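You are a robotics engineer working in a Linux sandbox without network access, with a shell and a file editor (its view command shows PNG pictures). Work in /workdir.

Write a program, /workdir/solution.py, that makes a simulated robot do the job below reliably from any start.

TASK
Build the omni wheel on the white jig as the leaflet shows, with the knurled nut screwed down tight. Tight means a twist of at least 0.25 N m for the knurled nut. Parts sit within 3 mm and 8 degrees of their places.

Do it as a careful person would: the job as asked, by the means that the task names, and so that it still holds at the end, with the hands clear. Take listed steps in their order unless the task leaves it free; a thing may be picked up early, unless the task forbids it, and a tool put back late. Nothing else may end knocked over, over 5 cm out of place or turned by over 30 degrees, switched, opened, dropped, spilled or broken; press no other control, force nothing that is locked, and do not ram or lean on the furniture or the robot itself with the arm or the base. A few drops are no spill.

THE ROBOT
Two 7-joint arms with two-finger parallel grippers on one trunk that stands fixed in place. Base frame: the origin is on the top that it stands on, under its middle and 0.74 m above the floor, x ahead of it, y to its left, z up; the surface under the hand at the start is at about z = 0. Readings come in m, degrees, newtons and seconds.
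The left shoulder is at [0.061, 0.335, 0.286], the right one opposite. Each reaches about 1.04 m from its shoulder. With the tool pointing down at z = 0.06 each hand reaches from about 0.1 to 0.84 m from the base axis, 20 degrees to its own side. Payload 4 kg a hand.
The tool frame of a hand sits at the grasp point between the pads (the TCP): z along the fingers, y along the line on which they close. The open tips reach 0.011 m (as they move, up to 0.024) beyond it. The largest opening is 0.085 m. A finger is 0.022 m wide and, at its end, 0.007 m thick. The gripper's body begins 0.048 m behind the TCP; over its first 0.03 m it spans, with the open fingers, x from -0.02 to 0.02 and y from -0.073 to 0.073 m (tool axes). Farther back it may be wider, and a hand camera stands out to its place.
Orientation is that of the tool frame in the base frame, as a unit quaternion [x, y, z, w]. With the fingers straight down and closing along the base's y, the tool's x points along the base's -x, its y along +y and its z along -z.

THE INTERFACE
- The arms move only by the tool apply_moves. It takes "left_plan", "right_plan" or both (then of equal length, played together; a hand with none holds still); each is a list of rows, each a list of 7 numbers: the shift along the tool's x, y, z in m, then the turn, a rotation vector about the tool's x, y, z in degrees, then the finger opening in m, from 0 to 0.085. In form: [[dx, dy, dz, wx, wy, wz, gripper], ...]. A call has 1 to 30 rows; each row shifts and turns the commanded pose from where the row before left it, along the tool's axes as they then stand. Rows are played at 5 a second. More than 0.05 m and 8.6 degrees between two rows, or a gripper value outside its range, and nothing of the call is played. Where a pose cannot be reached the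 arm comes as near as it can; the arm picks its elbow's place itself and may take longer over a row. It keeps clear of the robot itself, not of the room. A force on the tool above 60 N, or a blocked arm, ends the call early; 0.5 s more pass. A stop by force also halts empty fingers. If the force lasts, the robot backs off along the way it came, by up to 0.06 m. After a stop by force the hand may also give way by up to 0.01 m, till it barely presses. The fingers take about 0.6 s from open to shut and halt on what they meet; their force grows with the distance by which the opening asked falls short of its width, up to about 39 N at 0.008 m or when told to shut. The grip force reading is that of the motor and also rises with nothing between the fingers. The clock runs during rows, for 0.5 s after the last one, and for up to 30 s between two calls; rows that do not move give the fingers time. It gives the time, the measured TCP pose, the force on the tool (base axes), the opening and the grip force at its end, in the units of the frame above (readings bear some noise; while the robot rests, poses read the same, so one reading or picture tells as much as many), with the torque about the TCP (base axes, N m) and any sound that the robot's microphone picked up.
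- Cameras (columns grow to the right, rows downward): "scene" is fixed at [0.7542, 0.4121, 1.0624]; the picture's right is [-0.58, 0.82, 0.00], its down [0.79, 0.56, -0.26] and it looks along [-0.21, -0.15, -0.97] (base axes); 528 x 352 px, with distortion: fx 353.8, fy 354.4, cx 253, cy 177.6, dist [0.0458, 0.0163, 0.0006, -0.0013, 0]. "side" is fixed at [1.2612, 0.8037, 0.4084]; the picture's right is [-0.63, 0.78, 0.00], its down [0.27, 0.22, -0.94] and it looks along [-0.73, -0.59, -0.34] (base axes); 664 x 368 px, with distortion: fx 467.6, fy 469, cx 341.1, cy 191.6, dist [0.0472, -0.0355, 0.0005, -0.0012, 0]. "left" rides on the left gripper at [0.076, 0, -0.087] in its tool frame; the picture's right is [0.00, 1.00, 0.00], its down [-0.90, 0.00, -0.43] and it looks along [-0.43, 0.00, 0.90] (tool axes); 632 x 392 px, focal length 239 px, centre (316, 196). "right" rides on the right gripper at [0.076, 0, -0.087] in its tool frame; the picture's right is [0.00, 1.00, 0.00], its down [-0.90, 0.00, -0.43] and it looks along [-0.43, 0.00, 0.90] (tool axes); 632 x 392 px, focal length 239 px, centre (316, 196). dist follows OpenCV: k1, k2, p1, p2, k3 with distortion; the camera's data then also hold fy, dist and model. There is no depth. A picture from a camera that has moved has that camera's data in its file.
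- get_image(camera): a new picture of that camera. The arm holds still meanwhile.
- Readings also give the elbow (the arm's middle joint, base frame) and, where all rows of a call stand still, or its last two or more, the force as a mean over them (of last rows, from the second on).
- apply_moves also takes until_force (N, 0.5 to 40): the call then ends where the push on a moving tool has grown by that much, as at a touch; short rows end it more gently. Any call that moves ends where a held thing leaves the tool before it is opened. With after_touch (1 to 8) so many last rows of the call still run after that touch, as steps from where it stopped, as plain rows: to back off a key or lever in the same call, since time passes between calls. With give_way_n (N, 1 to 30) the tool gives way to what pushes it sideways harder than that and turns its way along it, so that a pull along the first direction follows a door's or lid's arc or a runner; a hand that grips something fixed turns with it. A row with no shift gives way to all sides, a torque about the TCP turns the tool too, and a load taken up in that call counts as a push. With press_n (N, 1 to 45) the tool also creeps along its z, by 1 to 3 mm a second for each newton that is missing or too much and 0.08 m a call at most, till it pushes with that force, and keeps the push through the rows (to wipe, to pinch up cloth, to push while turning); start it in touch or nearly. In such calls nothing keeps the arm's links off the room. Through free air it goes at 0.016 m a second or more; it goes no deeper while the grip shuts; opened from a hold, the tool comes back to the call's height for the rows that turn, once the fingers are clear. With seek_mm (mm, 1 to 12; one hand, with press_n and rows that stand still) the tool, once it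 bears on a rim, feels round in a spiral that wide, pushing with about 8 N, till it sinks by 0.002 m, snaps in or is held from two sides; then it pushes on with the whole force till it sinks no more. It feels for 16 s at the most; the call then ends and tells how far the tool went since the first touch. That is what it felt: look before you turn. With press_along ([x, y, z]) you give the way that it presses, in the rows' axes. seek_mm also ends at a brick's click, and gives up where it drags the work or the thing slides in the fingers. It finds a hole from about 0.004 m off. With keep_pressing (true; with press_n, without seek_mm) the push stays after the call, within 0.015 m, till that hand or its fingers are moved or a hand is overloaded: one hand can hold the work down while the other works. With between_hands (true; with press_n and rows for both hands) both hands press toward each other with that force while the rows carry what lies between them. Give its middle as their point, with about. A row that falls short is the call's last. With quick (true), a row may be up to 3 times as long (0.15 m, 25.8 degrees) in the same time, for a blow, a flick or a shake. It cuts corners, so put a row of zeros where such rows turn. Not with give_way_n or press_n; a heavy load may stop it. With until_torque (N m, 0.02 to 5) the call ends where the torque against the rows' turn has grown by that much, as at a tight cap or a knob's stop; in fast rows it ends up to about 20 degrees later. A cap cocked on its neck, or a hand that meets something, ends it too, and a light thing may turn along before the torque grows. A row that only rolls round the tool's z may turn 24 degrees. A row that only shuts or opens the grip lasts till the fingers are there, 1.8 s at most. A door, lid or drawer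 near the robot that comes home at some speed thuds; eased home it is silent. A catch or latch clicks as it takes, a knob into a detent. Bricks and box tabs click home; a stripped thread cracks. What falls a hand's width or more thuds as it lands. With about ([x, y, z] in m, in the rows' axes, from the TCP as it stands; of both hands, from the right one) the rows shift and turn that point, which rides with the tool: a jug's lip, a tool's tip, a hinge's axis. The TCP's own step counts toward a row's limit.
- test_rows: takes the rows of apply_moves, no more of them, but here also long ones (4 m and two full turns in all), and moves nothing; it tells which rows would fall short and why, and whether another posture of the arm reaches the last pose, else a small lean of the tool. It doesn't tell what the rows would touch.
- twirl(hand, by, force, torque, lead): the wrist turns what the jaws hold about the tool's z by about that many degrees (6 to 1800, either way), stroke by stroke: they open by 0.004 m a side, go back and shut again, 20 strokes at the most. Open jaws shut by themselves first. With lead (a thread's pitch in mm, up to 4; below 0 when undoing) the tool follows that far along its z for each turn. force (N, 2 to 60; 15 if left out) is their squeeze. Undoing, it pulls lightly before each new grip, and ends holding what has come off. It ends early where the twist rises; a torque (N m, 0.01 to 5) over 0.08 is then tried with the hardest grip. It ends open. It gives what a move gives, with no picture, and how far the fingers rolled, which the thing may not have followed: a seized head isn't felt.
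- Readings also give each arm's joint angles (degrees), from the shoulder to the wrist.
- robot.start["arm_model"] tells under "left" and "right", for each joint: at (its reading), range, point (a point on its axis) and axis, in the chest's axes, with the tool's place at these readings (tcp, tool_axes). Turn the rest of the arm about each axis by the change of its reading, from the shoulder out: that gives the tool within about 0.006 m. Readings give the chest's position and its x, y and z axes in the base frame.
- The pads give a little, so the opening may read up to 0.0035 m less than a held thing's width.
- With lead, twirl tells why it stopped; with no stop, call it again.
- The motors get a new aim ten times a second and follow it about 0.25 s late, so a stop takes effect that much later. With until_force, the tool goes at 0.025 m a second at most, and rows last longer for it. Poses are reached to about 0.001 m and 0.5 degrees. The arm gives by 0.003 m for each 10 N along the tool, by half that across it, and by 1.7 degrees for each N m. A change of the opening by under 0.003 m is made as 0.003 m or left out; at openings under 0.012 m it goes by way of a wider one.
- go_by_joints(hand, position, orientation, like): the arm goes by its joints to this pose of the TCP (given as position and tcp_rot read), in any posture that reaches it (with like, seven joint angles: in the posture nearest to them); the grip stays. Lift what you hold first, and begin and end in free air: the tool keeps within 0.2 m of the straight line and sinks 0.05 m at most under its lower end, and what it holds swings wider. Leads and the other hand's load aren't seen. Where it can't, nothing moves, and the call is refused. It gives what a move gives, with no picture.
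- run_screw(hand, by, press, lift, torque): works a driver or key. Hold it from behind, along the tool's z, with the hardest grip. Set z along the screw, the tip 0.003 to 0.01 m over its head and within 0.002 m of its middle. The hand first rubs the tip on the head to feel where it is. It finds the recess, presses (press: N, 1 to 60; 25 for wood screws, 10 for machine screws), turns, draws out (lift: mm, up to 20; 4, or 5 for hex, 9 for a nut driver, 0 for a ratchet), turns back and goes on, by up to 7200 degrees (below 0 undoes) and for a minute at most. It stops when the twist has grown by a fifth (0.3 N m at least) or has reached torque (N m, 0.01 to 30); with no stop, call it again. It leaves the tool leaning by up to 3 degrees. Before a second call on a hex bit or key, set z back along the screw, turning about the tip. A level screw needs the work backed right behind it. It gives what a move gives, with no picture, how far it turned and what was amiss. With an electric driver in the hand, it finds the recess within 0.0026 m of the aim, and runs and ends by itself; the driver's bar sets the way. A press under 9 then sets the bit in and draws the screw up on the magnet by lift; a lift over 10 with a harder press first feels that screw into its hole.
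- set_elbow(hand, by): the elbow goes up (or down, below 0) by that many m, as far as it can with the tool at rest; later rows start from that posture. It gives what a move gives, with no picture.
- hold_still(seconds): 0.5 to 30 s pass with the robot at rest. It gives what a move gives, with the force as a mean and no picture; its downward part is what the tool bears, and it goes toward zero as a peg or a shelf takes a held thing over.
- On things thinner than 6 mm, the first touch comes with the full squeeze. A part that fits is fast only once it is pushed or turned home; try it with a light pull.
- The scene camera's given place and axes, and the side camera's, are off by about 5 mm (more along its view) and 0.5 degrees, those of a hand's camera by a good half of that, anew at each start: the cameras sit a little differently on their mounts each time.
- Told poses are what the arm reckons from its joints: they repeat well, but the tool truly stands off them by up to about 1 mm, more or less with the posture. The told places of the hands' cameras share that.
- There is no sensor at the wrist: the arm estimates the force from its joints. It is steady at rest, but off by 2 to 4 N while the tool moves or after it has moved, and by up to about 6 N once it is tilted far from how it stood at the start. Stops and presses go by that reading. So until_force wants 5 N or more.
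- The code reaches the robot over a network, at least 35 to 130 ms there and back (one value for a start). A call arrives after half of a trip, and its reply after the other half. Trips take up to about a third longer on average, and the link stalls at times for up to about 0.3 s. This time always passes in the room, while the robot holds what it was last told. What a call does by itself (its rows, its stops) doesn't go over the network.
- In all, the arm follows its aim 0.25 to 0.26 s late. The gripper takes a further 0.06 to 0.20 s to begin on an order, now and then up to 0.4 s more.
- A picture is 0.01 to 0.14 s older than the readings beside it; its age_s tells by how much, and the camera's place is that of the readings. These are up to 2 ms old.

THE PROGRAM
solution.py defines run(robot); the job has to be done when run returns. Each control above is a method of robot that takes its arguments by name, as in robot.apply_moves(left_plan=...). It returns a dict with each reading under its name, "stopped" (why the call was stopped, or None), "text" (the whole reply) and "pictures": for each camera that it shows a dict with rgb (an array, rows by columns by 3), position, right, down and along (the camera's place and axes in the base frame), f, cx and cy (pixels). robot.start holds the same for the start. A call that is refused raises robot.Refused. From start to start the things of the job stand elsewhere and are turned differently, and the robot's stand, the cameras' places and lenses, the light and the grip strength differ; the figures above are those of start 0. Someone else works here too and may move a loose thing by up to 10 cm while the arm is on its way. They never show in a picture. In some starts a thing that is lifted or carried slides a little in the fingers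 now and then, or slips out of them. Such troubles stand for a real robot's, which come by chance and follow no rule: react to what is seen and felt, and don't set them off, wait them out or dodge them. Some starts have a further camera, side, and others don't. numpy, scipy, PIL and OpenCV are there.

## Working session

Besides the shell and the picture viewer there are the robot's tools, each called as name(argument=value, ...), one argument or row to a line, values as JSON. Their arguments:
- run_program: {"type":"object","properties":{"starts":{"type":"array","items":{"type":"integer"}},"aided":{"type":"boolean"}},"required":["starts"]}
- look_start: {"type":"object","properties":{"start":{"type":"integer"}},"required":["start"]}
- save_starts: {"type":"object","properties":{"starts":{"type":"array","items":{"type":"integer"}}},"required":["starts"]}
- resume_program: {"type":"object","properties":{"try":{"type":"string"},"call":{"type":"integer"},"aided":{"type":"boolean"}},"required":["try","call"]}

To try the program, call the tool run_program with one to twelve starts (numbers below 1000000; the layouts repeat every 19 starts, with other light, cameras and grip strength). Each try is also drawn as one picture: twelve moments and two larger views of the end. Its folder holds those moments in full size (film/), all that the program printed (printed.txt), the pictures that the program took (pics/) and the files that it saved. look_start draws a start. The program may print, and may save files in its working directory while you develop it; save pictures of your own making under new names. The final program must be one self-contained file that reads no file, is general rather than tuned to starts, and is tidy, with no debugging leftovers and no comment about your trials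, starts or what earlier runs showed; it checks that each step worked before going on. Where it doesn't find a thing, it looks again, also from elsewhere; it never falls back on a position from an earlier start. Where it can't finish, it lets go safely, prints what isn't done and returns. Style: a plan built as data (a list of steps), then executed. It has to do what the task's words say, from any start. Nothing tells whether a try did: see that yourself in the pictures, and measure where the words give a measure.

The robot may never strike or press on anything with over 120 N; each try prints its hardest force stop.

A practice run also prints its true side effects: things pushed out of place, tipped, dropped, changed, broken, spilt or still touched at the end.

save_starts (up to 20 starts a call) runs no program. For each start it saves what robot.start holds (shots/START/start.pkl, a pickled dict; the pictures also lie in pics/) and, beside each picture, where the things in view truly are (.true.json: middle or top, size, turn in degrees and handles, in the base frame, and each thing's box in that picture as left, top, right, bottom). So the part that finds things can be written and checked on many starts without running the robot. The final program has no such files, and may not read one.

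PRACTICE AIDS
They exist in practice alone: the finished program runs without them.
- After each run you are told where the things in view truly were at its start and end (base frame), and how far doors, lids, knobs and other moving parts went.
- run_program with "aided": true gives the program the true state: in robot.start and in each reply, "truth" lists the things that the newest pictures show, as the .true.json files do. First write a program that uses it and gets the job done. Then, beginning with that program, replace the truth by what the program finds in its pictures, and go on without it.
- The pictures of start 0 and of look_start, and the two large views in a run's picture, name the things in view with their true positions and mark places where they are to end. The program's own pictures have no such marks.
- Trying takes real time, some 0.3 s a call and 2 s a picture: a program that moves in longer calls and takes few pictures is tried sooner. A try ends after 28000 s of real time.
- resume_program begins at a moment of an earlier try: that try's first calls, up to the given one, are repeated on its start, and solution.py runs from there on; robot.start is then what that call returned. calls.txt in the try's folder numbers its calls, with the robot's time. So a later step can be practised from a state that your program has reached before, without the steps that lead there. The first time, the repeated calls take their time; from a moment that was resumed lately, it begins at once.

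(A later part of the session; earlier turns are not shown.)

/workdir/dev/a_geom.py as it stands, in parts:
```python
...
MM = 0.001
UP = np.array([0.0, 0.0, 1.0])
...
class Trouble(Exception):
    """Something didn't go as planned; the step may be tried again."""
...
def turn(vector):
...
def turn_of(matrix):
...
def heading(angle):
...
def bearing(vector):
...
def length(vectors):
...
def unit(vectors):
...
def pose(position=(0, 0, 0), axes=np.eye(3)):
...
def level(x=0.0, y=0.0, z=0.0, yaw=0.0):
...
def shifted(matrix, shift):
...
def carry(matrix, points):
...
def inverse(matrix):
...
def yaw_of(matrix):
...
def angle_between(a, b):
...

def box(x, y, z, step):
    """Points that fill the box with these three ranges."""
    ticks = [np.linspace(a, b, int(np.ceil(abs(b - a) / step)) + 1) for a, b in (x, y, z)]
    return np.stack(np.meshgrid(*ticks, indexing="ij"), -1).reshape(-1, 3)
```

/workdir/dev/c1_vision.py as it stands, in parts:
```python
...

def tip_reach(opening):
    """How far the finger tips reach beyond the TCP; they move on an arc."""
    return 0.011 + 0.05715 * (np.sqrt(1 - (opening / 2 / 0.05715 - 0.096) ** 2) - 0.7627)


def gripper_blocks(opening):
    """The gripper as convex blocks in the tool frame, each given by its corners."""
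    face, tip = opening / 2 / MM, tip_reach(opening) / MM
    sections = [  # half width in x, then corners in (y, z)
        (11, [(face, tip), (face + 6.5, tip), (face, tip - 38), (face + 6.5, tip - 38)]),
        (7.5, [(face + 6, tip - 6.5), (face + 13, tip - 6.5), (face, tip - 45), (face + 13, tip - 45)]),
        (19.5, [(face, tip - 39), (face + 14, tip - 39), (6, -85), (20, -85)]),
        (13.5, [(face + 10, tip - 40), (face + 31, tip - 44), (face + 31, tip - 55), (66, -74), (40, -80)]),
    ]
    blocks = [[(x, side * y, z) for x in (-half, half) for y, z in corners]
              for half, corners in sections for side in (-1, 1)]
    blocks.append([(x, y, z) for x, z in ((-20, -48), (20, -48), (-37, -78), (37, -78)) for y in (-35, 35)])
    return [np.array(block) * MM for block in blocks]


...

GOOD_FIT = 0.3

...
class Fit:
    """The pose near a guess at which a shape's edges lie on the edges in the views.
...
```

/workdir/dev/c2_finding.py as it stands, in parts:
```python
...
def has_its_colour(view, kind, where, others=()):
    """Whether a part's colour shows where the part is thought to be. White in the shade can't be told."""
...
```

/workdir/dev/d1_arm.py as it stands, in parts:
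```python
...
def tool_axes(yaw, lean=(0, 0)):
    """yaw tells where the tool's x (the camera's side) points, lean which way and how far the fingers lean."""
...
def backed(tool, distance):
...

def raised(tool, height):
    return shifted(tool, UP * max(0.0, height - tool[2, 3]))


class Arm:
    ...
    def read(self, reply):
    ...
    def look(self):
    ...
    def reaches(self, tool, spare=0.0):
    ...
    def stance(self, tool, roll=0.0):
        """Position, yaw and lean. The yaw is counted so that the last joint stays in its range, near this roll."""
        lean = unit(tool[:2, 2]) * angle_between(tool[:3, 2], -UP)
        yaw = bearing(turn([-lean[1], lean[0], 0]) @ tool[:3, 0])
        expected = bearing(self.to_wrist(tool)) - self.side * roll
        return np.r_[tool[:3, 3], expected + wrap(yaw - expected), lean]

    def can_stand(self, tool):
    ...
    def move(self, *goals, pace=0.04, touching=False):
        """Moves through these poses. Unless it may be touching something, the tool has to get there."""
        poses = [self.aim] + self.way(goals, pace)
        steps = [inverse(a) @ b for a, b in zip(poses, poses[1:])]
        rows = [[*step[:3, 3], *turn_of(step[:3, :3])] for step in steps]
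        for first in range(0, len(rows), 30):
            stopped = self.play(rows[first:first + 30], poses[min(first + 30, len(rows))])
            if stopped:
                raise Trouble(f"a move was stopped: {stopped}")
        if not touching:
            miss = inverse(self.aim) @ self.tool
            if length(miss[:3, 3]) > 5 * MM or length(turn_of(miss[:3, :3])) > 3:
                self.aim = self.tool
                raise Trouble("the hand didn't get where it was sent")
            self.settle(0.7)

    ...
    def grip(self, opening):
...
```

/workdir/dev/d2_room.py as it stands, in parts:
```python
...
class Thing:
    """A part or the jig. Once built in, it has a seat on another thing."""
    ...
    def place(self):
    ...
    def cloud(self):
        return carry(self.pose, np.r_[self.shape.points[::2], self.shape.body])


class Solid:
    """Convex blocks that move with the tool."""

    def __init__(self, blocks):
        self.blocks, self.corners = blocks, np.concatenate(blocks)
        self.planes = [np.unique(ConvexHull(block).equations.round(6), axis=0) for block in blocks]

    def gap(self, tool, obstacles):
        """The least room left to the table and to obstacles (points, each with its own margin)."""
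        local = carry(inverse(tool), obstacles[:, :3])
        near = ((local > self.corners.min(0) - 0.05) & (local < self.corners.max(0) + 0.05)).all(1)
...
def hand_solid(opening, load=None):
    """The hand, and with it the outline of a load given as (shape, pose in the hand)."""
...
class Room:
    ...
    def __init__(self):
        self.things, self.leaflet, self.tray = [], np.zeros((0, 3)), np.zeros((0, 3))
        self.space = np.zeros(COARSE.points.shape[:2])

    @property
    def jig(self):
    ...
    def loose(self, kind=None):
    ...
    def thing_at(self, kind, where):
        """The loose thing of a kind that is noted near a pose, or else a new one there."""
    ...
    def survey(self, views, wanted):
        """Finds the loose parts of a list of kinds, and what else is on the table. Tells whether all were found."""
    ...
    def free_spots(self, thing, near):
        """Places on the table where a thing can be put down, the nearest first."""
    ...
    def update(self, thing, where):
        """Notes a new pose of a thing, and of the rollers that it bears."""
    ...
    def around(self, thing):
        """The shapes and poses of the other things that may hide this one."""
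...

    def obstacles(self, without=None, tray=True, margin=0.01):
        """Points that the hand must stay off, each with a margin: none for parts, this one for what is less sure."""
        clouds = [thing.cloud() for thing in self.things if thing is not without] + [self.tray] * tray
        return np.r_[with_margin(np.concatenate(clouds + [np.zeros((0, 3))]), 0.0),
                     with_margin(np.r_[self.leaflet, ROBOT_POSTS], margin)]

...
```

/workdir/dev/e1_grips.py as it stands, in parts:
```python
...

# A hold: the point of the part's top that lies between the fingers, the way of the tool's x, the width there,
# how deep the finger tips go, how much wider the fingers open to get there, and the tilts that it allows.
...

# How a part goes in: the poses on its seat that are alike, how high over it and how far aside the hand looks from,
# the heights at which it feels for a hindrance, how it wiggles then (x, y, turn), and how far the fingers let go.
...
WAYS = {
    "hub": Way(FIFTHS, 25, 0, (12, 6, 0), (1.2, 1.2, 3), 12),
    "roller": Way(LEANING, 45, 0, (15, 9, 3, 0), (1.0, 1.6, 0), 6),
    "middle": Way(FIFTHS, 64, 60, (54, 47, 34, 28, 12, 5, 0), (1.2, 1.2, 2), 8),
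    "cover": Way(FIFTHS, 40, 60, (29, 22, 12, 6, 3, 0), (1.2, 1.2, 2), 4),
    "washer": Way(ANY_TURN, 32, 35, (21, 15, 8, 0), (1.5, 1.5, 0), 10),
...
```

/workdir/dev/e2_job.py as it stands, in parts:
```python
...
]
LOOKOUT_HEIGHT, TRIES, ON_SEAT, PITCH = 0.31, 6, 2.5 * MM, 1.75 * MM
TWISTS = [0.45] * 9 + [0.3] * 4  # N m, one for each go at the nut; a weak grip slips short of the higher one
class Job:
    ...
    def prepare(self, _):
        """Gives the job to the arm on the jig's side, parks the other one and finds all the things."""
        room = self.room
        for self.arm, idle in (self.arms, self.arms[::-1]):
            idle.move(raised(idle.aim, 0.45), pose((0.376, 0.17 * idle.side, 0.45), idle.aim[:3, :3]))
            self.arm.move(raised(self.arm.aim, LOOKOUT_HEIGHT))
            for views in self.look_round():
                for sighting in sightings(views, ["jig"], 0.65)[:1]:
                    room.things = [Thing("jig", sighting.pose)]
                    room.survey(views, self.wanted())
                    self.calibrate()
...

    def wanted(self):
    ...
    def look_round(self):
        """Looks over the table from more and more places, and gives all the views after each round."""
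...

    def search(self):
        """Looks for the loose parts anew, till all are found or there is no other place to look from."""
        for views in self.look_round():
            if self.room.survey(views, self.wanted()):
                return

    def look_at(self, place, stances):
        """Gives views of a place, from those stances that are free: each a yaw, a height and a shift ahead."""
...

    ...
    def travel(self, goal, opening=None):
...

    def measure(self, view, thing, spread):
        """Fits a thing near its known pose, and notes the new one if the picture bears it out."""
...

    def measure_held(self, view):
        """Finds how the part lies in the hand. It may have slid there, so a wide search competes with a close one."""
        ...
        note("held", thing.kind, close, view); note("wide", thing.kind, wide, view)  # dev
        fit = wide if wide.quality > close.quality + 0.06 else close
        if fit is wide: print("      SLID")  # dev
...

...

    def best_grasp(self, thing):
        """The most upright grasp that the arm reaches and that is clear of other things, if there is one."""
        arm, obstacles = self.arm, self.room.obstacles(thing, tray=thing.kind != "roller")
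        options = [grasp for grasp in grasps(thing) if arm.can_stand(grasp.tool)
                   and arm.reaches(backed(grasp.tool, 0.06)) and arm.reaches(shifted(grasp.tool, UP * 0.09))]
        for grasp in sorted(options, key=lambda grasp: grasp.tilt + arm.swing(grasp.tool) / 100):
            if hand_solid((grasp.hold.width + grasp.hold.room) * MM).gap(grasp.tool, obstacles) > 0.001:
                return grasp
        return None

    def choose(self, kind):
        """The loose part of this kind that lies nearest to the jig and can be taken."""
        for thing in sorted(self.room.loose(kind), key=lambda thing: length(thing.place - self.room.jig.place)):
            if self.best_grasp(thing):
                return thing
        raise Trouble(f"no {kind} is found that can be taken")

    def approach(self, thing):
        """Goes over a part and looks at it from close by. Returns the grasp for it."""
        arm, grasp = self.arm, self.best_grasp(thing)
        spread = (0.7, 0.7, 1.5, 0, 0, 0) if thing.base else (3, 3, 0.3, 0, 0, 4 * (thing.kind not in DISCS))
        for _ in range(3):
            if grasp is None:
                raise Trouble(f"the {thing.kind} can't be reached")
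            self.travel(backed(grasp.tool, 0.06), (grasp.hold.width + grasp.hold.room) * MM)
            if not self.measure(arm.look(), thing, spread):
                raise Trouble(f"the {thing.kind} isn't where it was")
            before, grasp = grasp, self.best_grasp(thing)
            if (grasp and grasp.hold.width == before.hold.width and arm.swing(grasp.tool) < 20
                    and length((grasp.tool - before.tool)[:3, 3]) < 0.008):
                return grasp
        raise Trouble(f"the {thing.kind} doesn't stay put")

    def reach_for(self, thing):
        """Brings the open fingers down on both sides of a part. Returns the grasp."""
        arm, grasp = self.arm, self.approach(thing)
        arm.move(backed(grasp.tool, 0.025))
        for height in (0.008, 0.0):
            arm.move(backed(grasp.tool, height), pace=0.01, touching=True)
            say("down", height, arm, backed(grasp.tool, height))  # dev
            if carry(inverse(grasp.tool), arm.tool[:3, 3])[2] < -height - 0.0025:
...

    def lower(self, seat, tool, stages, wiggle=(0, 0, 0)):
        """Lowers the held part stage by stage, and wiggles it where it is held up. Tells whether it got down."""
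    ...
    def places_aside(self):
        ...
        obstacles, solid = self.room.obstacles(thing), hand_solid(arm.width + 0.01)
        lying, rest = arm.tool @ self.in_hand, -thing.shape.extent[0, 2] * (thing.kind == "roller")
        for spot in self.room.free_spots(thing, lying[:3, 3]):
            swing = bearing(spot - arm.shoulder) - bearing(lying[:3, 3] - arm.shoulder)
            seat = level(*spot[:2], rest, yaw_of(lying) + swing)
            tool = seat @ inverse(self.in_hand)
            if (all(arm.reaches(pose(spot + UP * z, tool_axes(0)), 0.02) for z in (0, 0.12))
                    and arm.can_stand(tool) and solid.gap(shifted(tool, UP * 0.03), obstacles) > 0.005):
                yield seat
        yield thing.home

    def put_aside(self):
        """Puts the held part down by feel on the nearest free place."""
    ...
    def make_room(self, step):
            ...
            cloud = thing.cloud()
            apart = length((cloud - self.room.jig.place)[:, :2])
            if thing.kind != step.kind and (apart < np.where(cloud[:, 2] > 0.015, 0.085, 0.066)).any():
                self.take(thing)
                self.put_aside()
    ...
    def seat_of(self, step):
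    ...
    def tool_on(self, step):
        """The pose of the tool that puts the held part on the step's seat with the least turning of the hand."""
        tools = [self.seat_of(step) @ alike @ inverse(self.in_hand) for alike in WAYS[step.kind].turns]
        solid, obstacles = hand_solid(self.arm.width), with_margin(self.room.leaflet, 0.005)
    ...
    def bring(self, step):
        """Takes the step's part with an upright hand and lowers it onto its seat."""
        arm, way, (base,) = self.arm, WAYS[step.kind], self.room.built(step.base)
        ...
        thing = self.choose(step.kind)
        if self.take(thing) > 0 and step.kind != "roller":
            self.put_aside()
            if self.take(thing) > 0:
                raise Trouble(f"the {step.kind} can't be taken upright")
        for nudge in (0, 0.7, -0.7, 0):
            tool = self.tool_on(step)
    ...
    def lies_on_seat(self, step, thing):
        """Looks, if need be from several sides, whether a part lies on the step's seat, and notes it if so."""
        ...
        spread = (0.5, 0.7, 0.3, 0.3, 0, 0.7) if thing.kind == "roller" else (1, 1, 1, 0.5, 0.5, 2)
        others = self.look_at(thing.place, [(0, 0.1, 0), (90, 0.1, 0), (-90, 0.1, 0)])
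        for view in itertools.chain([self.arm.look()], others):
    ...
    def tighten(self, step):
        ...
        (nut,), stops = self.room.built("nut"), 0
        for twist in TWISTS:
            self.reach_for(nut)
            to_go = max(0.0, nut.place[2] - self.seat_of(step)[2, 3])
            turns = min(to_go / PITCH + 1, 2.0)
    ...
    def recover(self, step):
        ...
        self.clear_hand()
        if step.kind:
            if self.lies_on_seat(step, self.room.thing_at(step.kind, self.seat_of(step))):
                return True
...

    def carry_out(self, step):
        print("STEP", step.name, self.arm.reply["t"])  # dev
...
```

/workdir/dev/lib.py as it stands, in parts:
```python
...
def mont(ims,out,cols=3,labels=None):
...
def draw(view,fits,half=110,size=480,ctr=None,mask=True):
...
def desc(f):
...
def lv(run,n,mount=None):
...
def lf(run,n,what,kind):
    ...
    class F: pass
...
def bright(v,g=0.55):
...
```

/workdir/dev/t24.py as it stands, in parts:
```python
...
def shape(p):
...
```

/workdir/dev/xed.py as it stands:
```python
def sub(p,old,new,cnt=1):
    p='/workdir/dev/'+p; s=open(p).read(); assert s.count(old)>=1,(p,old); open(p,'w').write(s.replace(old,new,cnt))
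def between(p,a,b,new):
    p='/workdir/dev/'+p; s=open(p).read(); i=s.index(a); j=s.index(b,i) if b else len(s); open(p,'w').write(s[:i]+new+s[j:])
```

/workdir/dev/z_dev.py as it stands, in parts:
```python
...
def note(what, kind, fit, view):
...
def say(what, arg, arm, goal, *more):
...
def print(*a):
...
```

View /workdir/t.png

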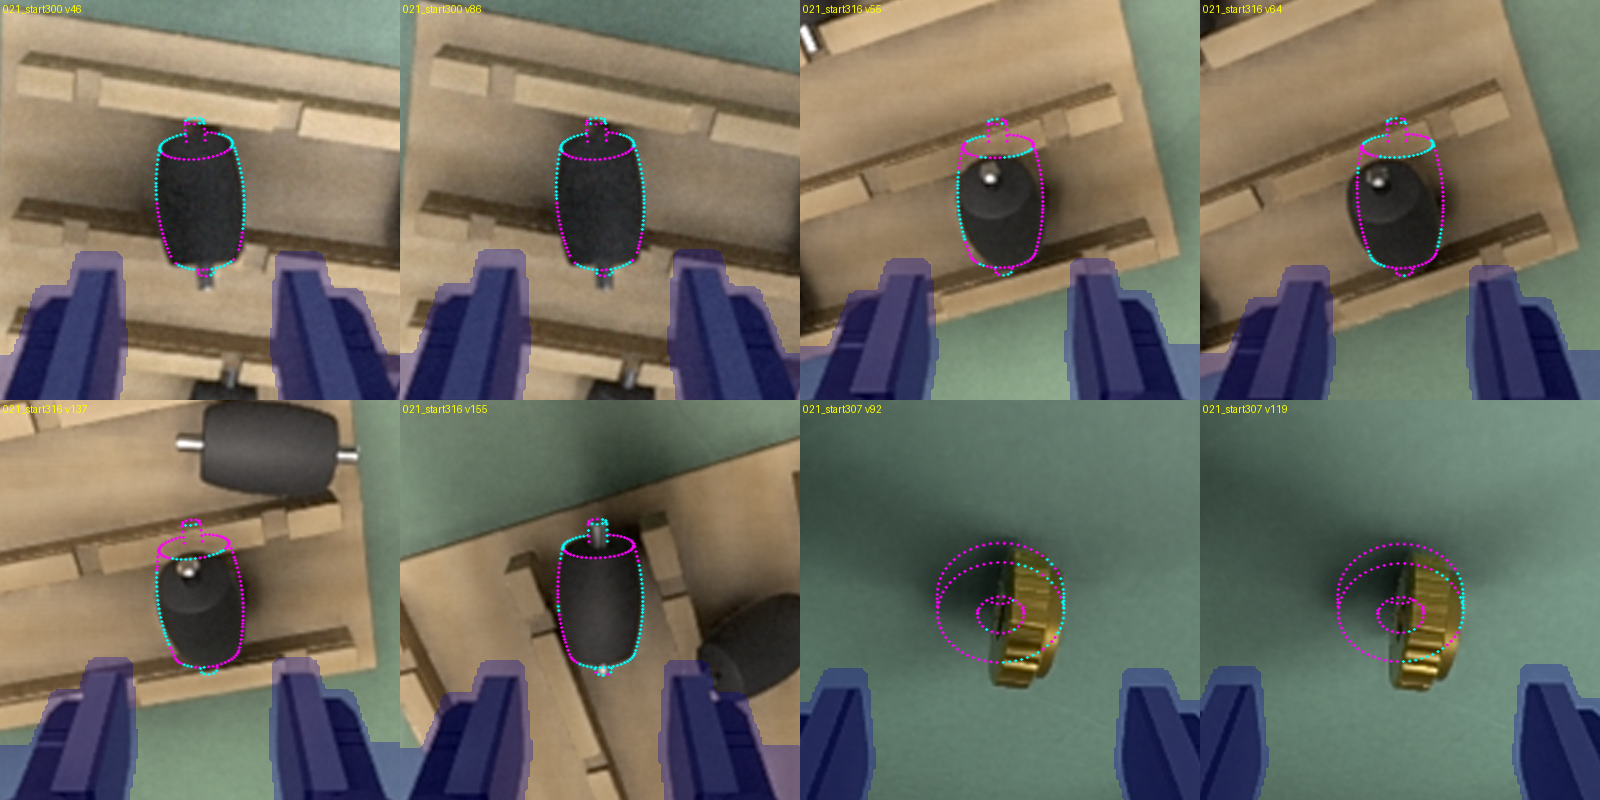

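```bash
cd /workdir/dev; cp -r /workdir/dev /workdir/dev_bak_0500 2>/dev/null; cat > /tmp/e.py <<'EOF'
from xed import *
between('e1_grips.py','# A hold: the point','# How a part goes in','''# A grasp: the tool's pose on the part, the part's width there, how wide the fingers open to get there,
# and whether the part can be built in as it is then held. If not, it is put down and taken anew.
Grasp = namedtuple("Grasp", "tool width opening builds")
MOST_TILT = 63
ANY_TILT = range(-45, MOST_TILT + 1, 3)


def pinches(point, way, width, depth, room, tilts, builds=True):
    """Grasps that reach so deep under a point of a part's top, with the tool's x pointing this way."""
    for tilt in tilts:
        # A tilted finger dips into the part with one corner; that corner's cut is centred on the point.
        axes, slope, sign = tool_axes(way, heading(way)[:2] * tilt), np.tan(np.radians(abs(tilt))), np.copysign(1, tilt)
        behind = depth * slope
        ahead = min(FINGER_WIDTH * np.hypot(1, slope) - behind, depth / max(slope, 1e-6))
        tips = point - UP * depth + sign * (axes[:, 0] * FINGER_WIDTH - heading(way) * (ahead - behind)) / 2
        yield Grasp(backed(pose(tips * MM, axes), tip_reach(width * MM)), width * MM, (width + room) * MM,
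                    builds and tilt == 0)


def hub_grasps():
    for angle, flip in itertools.product(range(0, 360, 72), (90, -90)):
        yield from pinches(1.5 * heading(angle) + UP * 42.4, angle + flip, 28.5, 20, 20, ANY_TILT)


def plate_grasps(top, depth, most_tilt):
    """Upright fingers wedge into two pockets. Tilted ones would ride up there, so they take the neck of an arm."""
    slight, steep = range(-most_tilt, most_tilt + 1, 3), [tilt for tilt in ANY_TILT if abs(tilt) >= 30]
    for angle, flip in itertools.product(range(0, 360, 72), (0, 180)):
        yield from pinches(10.6 * heading(angle + 36) + UP * top, angle + 36 + flip, 48.5, depth, 22, slight)
        yield from pinches(32.1 * heading(angle) + UP * top, angle + flip, 13.8, 6.3, 9, steep)


def disc_grasps(top, width, depth):
    for way in range(0, 360, 15):
        yield from pinches(UP * top, way, width, depth, 16, ANY_TILT)


def roller_grasps():
    """The fingers take the barrel, leaning round it if need be; where they can't get at it, the ends of the axle."""
    for way, tilt in itertools.product((90, -90), ANY_TILT):
        axes, depth = tool_axes(way, heading(way + 90)[:2] * tilt), 6 * MM * (1 - abs(tilt) / 75)
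        yield Grasp(backed(pose(axes=axes), tip_reach(24 * MM) - depth), 24 * MM, 30.5 * MM, True)
    for way in (0, 180):
        yield from pinches(UP * 6, way, 46.4, 12, 10, ANY_TILT, builds=False)


GRASPS = {
    "hub": list(hub_grasps()),
    "middle": list(plate_grasps(25, 12, 18)),
    "cover": list(plate_grasps(8, 6.3, 9)),
    "washer": list(disc_grasps(8, 41.8, 6.3)),
    "nut": list(disc_grasps(14.2, 37.6, 9.5)),
    "roller": list(roller_grasps()),
}


''')
sub('b2_parts.py','def tip_reach','FINGER_WIDTH = 22.0\n\n\ndef tip_reach')
sub('b2_parts.py','(11, [(face, tip)','(FINGER_WIDTH / 2, [(face, tip)')
sub('d1_arm.py','''def raised(tool, height):''','''def tilt_of(tool):
    return angle_between(tool[:3, 2], -UP)


def raised(tool, height):''')
sub('d1_arm.py','unit(tool[:2, 2]) * angle_between(tool[:3, 2], -UP)','unit(tool[:2, 2]) * tilt_of(tool)')
sub('d2_room.py','''        return carry(self.pose, np.r_[self.shape.points[::2], self.shape.body])
''','''        return carry(self.pose, np.r_[self.shape.points[::2], self.shape.body])

    def odd_lies(self):
        """How a part that has fallen may lie near its noted place: poses, each with the spread for a fit."""
        flat = level(*self.place, yaw_of(self.pose))
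        if self.kind == "roller":
            return [(flat @ pose(axes=turn([tilt, 0, 0])), (3, 3, 3, 7, 0, 7)) for tilt in range(-30, 31, 15)]
        if self.kind in DISCS and self.place[2] < 0.03:
            on_rim = pose(UP * self.shape.radius, turn([90, 0, 0])) @ pose(-self.shape.middle)
            middle = carry(self.pose, self.shape.middle)
            return [(level(*middle[:2], 0, yaw) @ on_rim, (5, 5, 0.3, 0, 0, 8)) for yaw in range(0, 360, 20)]
        return [(shifted(flat, UP * rise * MM), (4, 4, 4, 5, 5, 5)) for rise in (0, 12, 24)]
''')
sub('d2_room.py','''        self.space = np.zeros(COARSE.points.shape[:2])
''','''        self.space, self.bumps = np.zeros(COARSE.points.shape[:2]), []
''')
sub('d2_room.py','''    def obstacles(self''','''    def bumps_at(self, tool):
        """How often the fingers have met something near this pose, with the jaws standing the same way."""
        return sum(length((bump - tool)[:3, 3]) < 0.03 and abs(bump[:3, 1] @ tool[:3, 1]) > 0.7 for bump in self.bumps)

    def obstacles(self''')
between('e2_job.py','    def measure(self, view','    def measure_held','''    def measure(self, view, thing, spread, odd_lies=()):
        """Fits a thing near its known pose, else in odd lies, and notes the new pose if the picture bears it out."""
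        if self.held:
            self.held.pose = view.tool @ self.in_hand
        others = self.room.around(thing)
        fits = (Fit([view], thing.shape, guess, spread, turn(UP * yaw_of(guess)), others)
                for guess, spread in [(thing.pose, spread), *odd_lies])
        fit = next(fits)
        if fit.quality < SURE_FIT:
            fit = likeliest(fit, *fits)
        note("measure", thing.kind, fit, view)  # dev
        if fit.guess is not thing.pose: print("      ODD tilt", round(angle_between(fit.pose[:3, 2], UP)))  # dev
        if fit.quality < GOOD_FIT or not has_its_colour(view, thing.kind, fit.pose, others):
            print("      rejected")  # dev
            return False
        self.room.update(thing, fit.pose)
        return True

''')
sub('e2_job.py','fit = wide if wide.quality > close.quality + 0.06 else close','fit = likeliest(close, wide)')
sub('c1_vision.py','GOOD_FIT = 0.3','GOOD_FIT, SURE_FIT = 0.3, 0.52')
open('c1_vision.py','a').write('''def likeliest(expected, *others):
    """The fit from the expected pose, unless another one is clearly better."""
    return max([expected, *others], key=lambda fit: fit.quality + 0.06 * (fit is expected))


''')
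between('e2_job.py','    def best_grasp','    def lower(','''    def best_grasp(self, thing):
        """The handiest grasp that the arm reaches and that is clear of other things, if there is one."""
        def drawbacks(grasp):
            return room.bumps_at(grasp.tool), not grasp.builds, tilt_of(grasp.tool) + arm.swing(grasp.tool) / 100

        arm, room = self.arm, self.room
        options = [grasp._replace(tool=thing.pose @ grasp.tool) for grasp in GRASPS[thing.kind]]
        options = [grasp for grasp in options if tilt_of(grasp.tool) < MOST_TILT + 1 and arm.can_stand(grasp.tool)
                   and arm.reaches(backed(grasp.tool, 0.06)) and arm.reaches(shifted(grasp.tool, UP * 0.09))]
        obstacles = room.obstacles(thing, tray=thing.kind != "roller")
        return next((grasp for grasp in sorted(options, key=drawbacks)
                     if hand_solid(grasp.opening).gap(grasp.tool, obstacles) > 0.001), None)

    def choose(self, kind):
        """The loose part of this kind that lies nearest to the jig and can be taken."""
        for thing in sorted(self.room.loose(kind), key=lambda thing: length(thing.place - self.room.jig.place)):
            if self.best_grasp(thing):
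                return thing
        raise Trouble(f"no {kind} is found that can be taken")

    def approach(self, thing):
        """Goes over a part and looks at it from close by. Returns the grasp for it."""
        arm, grasp = self.arm, self.best_grasp(thing)
        spread = (0.7, 0.7, 1.5, 0, 0, 0) if thing.base else (3, 3, 0.3, 0, 0, 4 * (thing.kind not in DISCS))
        for _ in range(4):
            if grasp is None:
                raise Trouble(f"the {thing.kind} can't be reached")
            self.travel(backed(grasp.tool, 0.06), grasp.opening)
            if not self.measure(arm.look(), thing, spread, () if thing.base else thing.odd_lies()):
                raise Trouble(f"the {thing.kind} isn't where it was")
            before, grasp = grasp, self.best_grasp(thing)
            if grasp and grasp.width == before.width and alike(grasp.tool, before.tool, 0.008, 20):
                return grasp
        raise Trouble(f"the {thing.kind} doesn't stay put")

    def reach_for(self, thing):
        """Brings the open fingers down on both sides of a part. Returns the grasp."""
        arm, grasp = self.arm, self.approach(thing)
        arm.move(backed(grasp.tool, 0.025))
        for height in (0.008, 0.0):
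            arm.move(backed(grasp.tool, height), pace=0.01, touching=True)
            say("down", height, arm, backed(grasp.tool, height))  # dev
            if carry(inverse(grasp.tool), arm.tool[:3, 3])[2] < -height - 0.0025:
                self.room.bumps.append(grasp.tool)
                raise Trouble(f"the fingers met something beside the {thing.kind}")
        return grasp

    def take(self, thing):
        """Grips a part and lifts it. Tells whether it can be built in as it is held."""
        arm, grasp = self.arm, self.reach_for(thing)
        in_hand = inverse(arm.tool) @ thing.pose
        arm.grip(0.0)
        say("gripped", thing.kind, arm, grasp.tool, round(tilt_of(grasp.tool)), grasp.builds)  # dev
        if abs(arm.width - grasp.width) > 0.007:
            arm.grip(grasp.opening)
            self.room.bumps.append(grasp.tool)
            raise Trouble(f"the fingers didn't close on the {thing.kind}")
        if thing.kind == "roller" and grasp.builds:  # the fingers have centred it and turned it straight
            in_hand = pose(in_hand[:3, 3] * [1, 0, 1], turn([180, 0, 0]) @ turn(UP * 90))
        self.held, self.in_hand, arm.holding = thing, in_hand, arm.width
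        arm.move(shifted(grasp.tool, UP * 0.015), pace=0.008, touching=True)
        arm.move(shifted(grasp.tool, UP * 0.04), pace=0.015)
        return grasp.builds

''')
sub('a_geom.py','def box(x','''def alike(a, b, distance, angle):
    """Whether two poses differ by less than this distance and this angle."""
    step = inverse(a) @ b
    return length(step[:3, 3]) < distance and length(turn_of(step[:3, :3])) < angle


def box(x''')
sub('d1_arm.py','''            miss = inverse(self.aim) @ self.tool
            if length(miss[:3, 3]) > 5 * MM or length(turn_of(miss[:3, :3])) > 3:
''','''            if not alike(self.aim, self.tool, 5 * MM, 3):
''')
sub('e2_job.py','@ alike @ inverse(self.in_hand) for alike in WAYS','@ turned @ inverse(self.in_hand) for turned in WAYS')
between('e2_job.py','        lying, rest = arm.tool','        yield thing.home','''        lying, rest = arm.tool @ self.in_hand, -thing.shape.extent[0, 2]
        spots = list(self.room.free_spots(thing, lying[:3, 3]))
        for turned, spot in itertools.product((0, 60, -60, 120, -120, 180), spots):
            swing = bearing(spot - arm.shoulder) - bearing(lying[:3, 3] - arm.shoulder)
            seat = level(*spot[:2], rest, yaw_of(lying) + swing + turned)
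            tool = seat @ inverse(self.in_hand)
            if (all(arm.reaches(pose(spot + UP * z, tool_axes(0)), 0.02) for z in (0, 0.12))
                    and arm.can_stand(tool) and solid.gap(shifted(tool, UP * 0.03), obstacles) > 0.005):
                yield seat
''')
sub('e2_job.py','''            apart = length((cloud - self.room.jig.place)[:, :2])
            if thing.kind != step.kind and (apart < np.where(cloud[:, 2] > 0.015, 0.085, 0.066)).any():
''','''            in_the_way = length((cloud - self.room.jig.place)[:, :2]) < np.where(cloud[:, 2] > 0.015, 0.085, 0.066)
            if thing.kind != step.kind and in_the_way.any() and self.best_grasp(thing):
''')
sub('e2_job.py','''        if self.take(thing) > 0 and step.kind != "roller":
            self.put_aside()
            if self.take(thing) > 0:
                raise Trouble(f"the {step.kind} can't be taken upright")
''','''        if not self.take(thing):
            self.put_aside()
            if not self.take(thing):
                raise Trouble(f"the {step.kind} can't be held as it has to go in")
''')
sub('e2_job.py','"""Takes the step\'s part with an upright hand and lowers it onto its seat."""','"""Takes the step\'s part and lowers it onto its seat."""')
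sub('e2_job.py','''        for twist in TWISTS:
            self.reach_for(nut)''','''        for twist in TWISTS:
            nut.pose = level(*nut.place)
            self.reach_for(nut)''')
sub('e2_job.py','''            idle.move(raised(idle.aim, 0.45), pose((0.376, 0.17 * idle.side, 0.45), idle.aim[:3, :3]))
''','''            up, parked = raised(idle.aim, LOOKOUT_HEIGHT), pose((0.376, 0.17 * idle.side, 0.45), idle.aim[:3, :3])
            idle.move(*filter(idle.reaches, [up]), parked)
''')
between('e2_job.py','    def search(self)','    def look_at','''    def search(self):
        """Looks for the loose parts anew, if need be from every place. Tells whether all were found."""
        return any(self.room.survey(views, self.wanted()) for views in self.look_round())

''')
between('e2_job.py','''        if step.kind:
            if self.lies_on''','    def carry_out','''        if step.kind and self.lies_on_seat(step, self.room.thing_at(step.kind, self.seat_of(step))):
            return True
        if step.kind and not self.search():
            self.search_wheel(step)
        return False

    def search_wheel(self, step):
        """Looks whether a missing part lies askew on the wheel, near its seat."""
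        if len(self.room.loose(step.kind)) < self.wanted().count(step.kind):
            thing = Thing(step.kind, self.seat_of(step))
            if any(self.measure(view, thing, (3, 3, 3, 3, 3, 5), thing.odd_lies())
                   for view in self.look_at(thing.place, ROUND_ABOUT)):
                self.room.things.append(thing)

''')
sub('e2_job.py','[(0, 0.1, 0), (90, 0.1, 0), (-90, 0.1, 0)])','ROUND_ABOUT)')
sub('e2_job.py','LOOKOUT_HEIGHT, TRIES, ON_SEAT, PITCH = 0.31, 6,','ROUND_ABOUT = [(0, 0.1, 0), (90, 0.1, 0), (-90, 0.1, 0)]\nLOOKOUT_HEIGHT, TRIES, ON_SEAT, PITCH = 0.31, 8,')
EOF
PYTHONPATH=. python3 /tmp/e.py; ./build.sh z_dev.py; cd ..; cat > dev/t31.py <<'EOF'
import sys; sys.path.insert(0,'dev')
from lib import *
import types
# the new grasps equal the old ones
old={}; exec(''.join(open('dev_bak_0500/'+f).read() for f in sorted(os.listdir('dev_bak_0500')) if f[0] in 'abcde' and f.endswith('.py') and '_' in f[:3]),old)
for k in GRASPS:
    t=Thing(k,level(.4,.1,0,17)); O=np.array([g.tool for g in old['grasps'](t)]); N=np.array([t.pose@g.tool for g in GRASPS[k]])
    print(k,len(O),len(N),max(np.abs(N-o).max((1,2)).min() for o in O).round(7),end='; ')
print()
ims=[];L=[]
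for run,n,kind in (('021_start300',46,'roller'),('021_start300',86,'roller'),('021_start316',55,'roller'),('021_start316',64,'roller'),('021_start316',137,'roller'),('021_start316',155,'roller'),('021_start307',92,'nut'),('021_start307',119,'nut')):
    v=lv(run,n); F=lf(run,n,'measure',kind); t=Thing(kind,F.guess); t0=time.time()
    fits=[Fit([v],t.shape,g,s,turn(UP*yaw_of(g)),F.others) for g,s in [(t.pose,F.sp),*t.odd_lies()]]; f=likeliest(*fits)
    print(run,n,desc(f),'axle/axis',f.pose[:3,1 if kind=='roller' else 2].round(2),np.sort([x.quality for x in fits])[::-1][:4].round(2),has_its_colour(v,kind,f.pose,F.others),round(time.time()-t0,1))
    ims.append(draw(bright(v,0.8),f,half=60,size=300))
mont(ims,'t.png',4)
EOF
python3 dev/t31.py
```

```text
Traceback (most recent call last):
  File "/tmp/e.py", line 59, in <module>
    sub('b2_parts.py','def tip_reach','FINGER_WIDTH = 22.0\n\n\ndef tip_reach')
    ~~~^^^^^^^^^^^^^^^^^^^^^^^^^^^^^^^^^^^^^^^^^^^^^^^^^^^^^^^^^^^^^^^^^^^^^^^^
  File "/workdir/dev/xed.py", line 2, in sub
    p='/workdir/dev/'+p; s=open(p).read(); assert s.count(old)>=1,(p,old); open(p,'w').write(s.replace(old,new,cnt))
                                                  ^^^^^^^^^^^^^^^
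AssertionError: ('/workdir/dev/b2_parts.py', 'def tip_reach')
Traceback (most recent call last):
  File "/workdir/dev/t31.py", line 2, in <module>
    from lib import *
  File "/workdir/dev/lib.py", line 5, in <module>
    exec(compile(_src,'sol','exec'))
    ~~~~^^^^^^^^^^^^^^^^^^^^^^^^^^^^
  File "sol", line 897, in <module>
  File "sol", line 871, in hub_grasps
  File "sol", line 863, in pinches
NameError: name 'FINGER_WIDTH' is not defined
```

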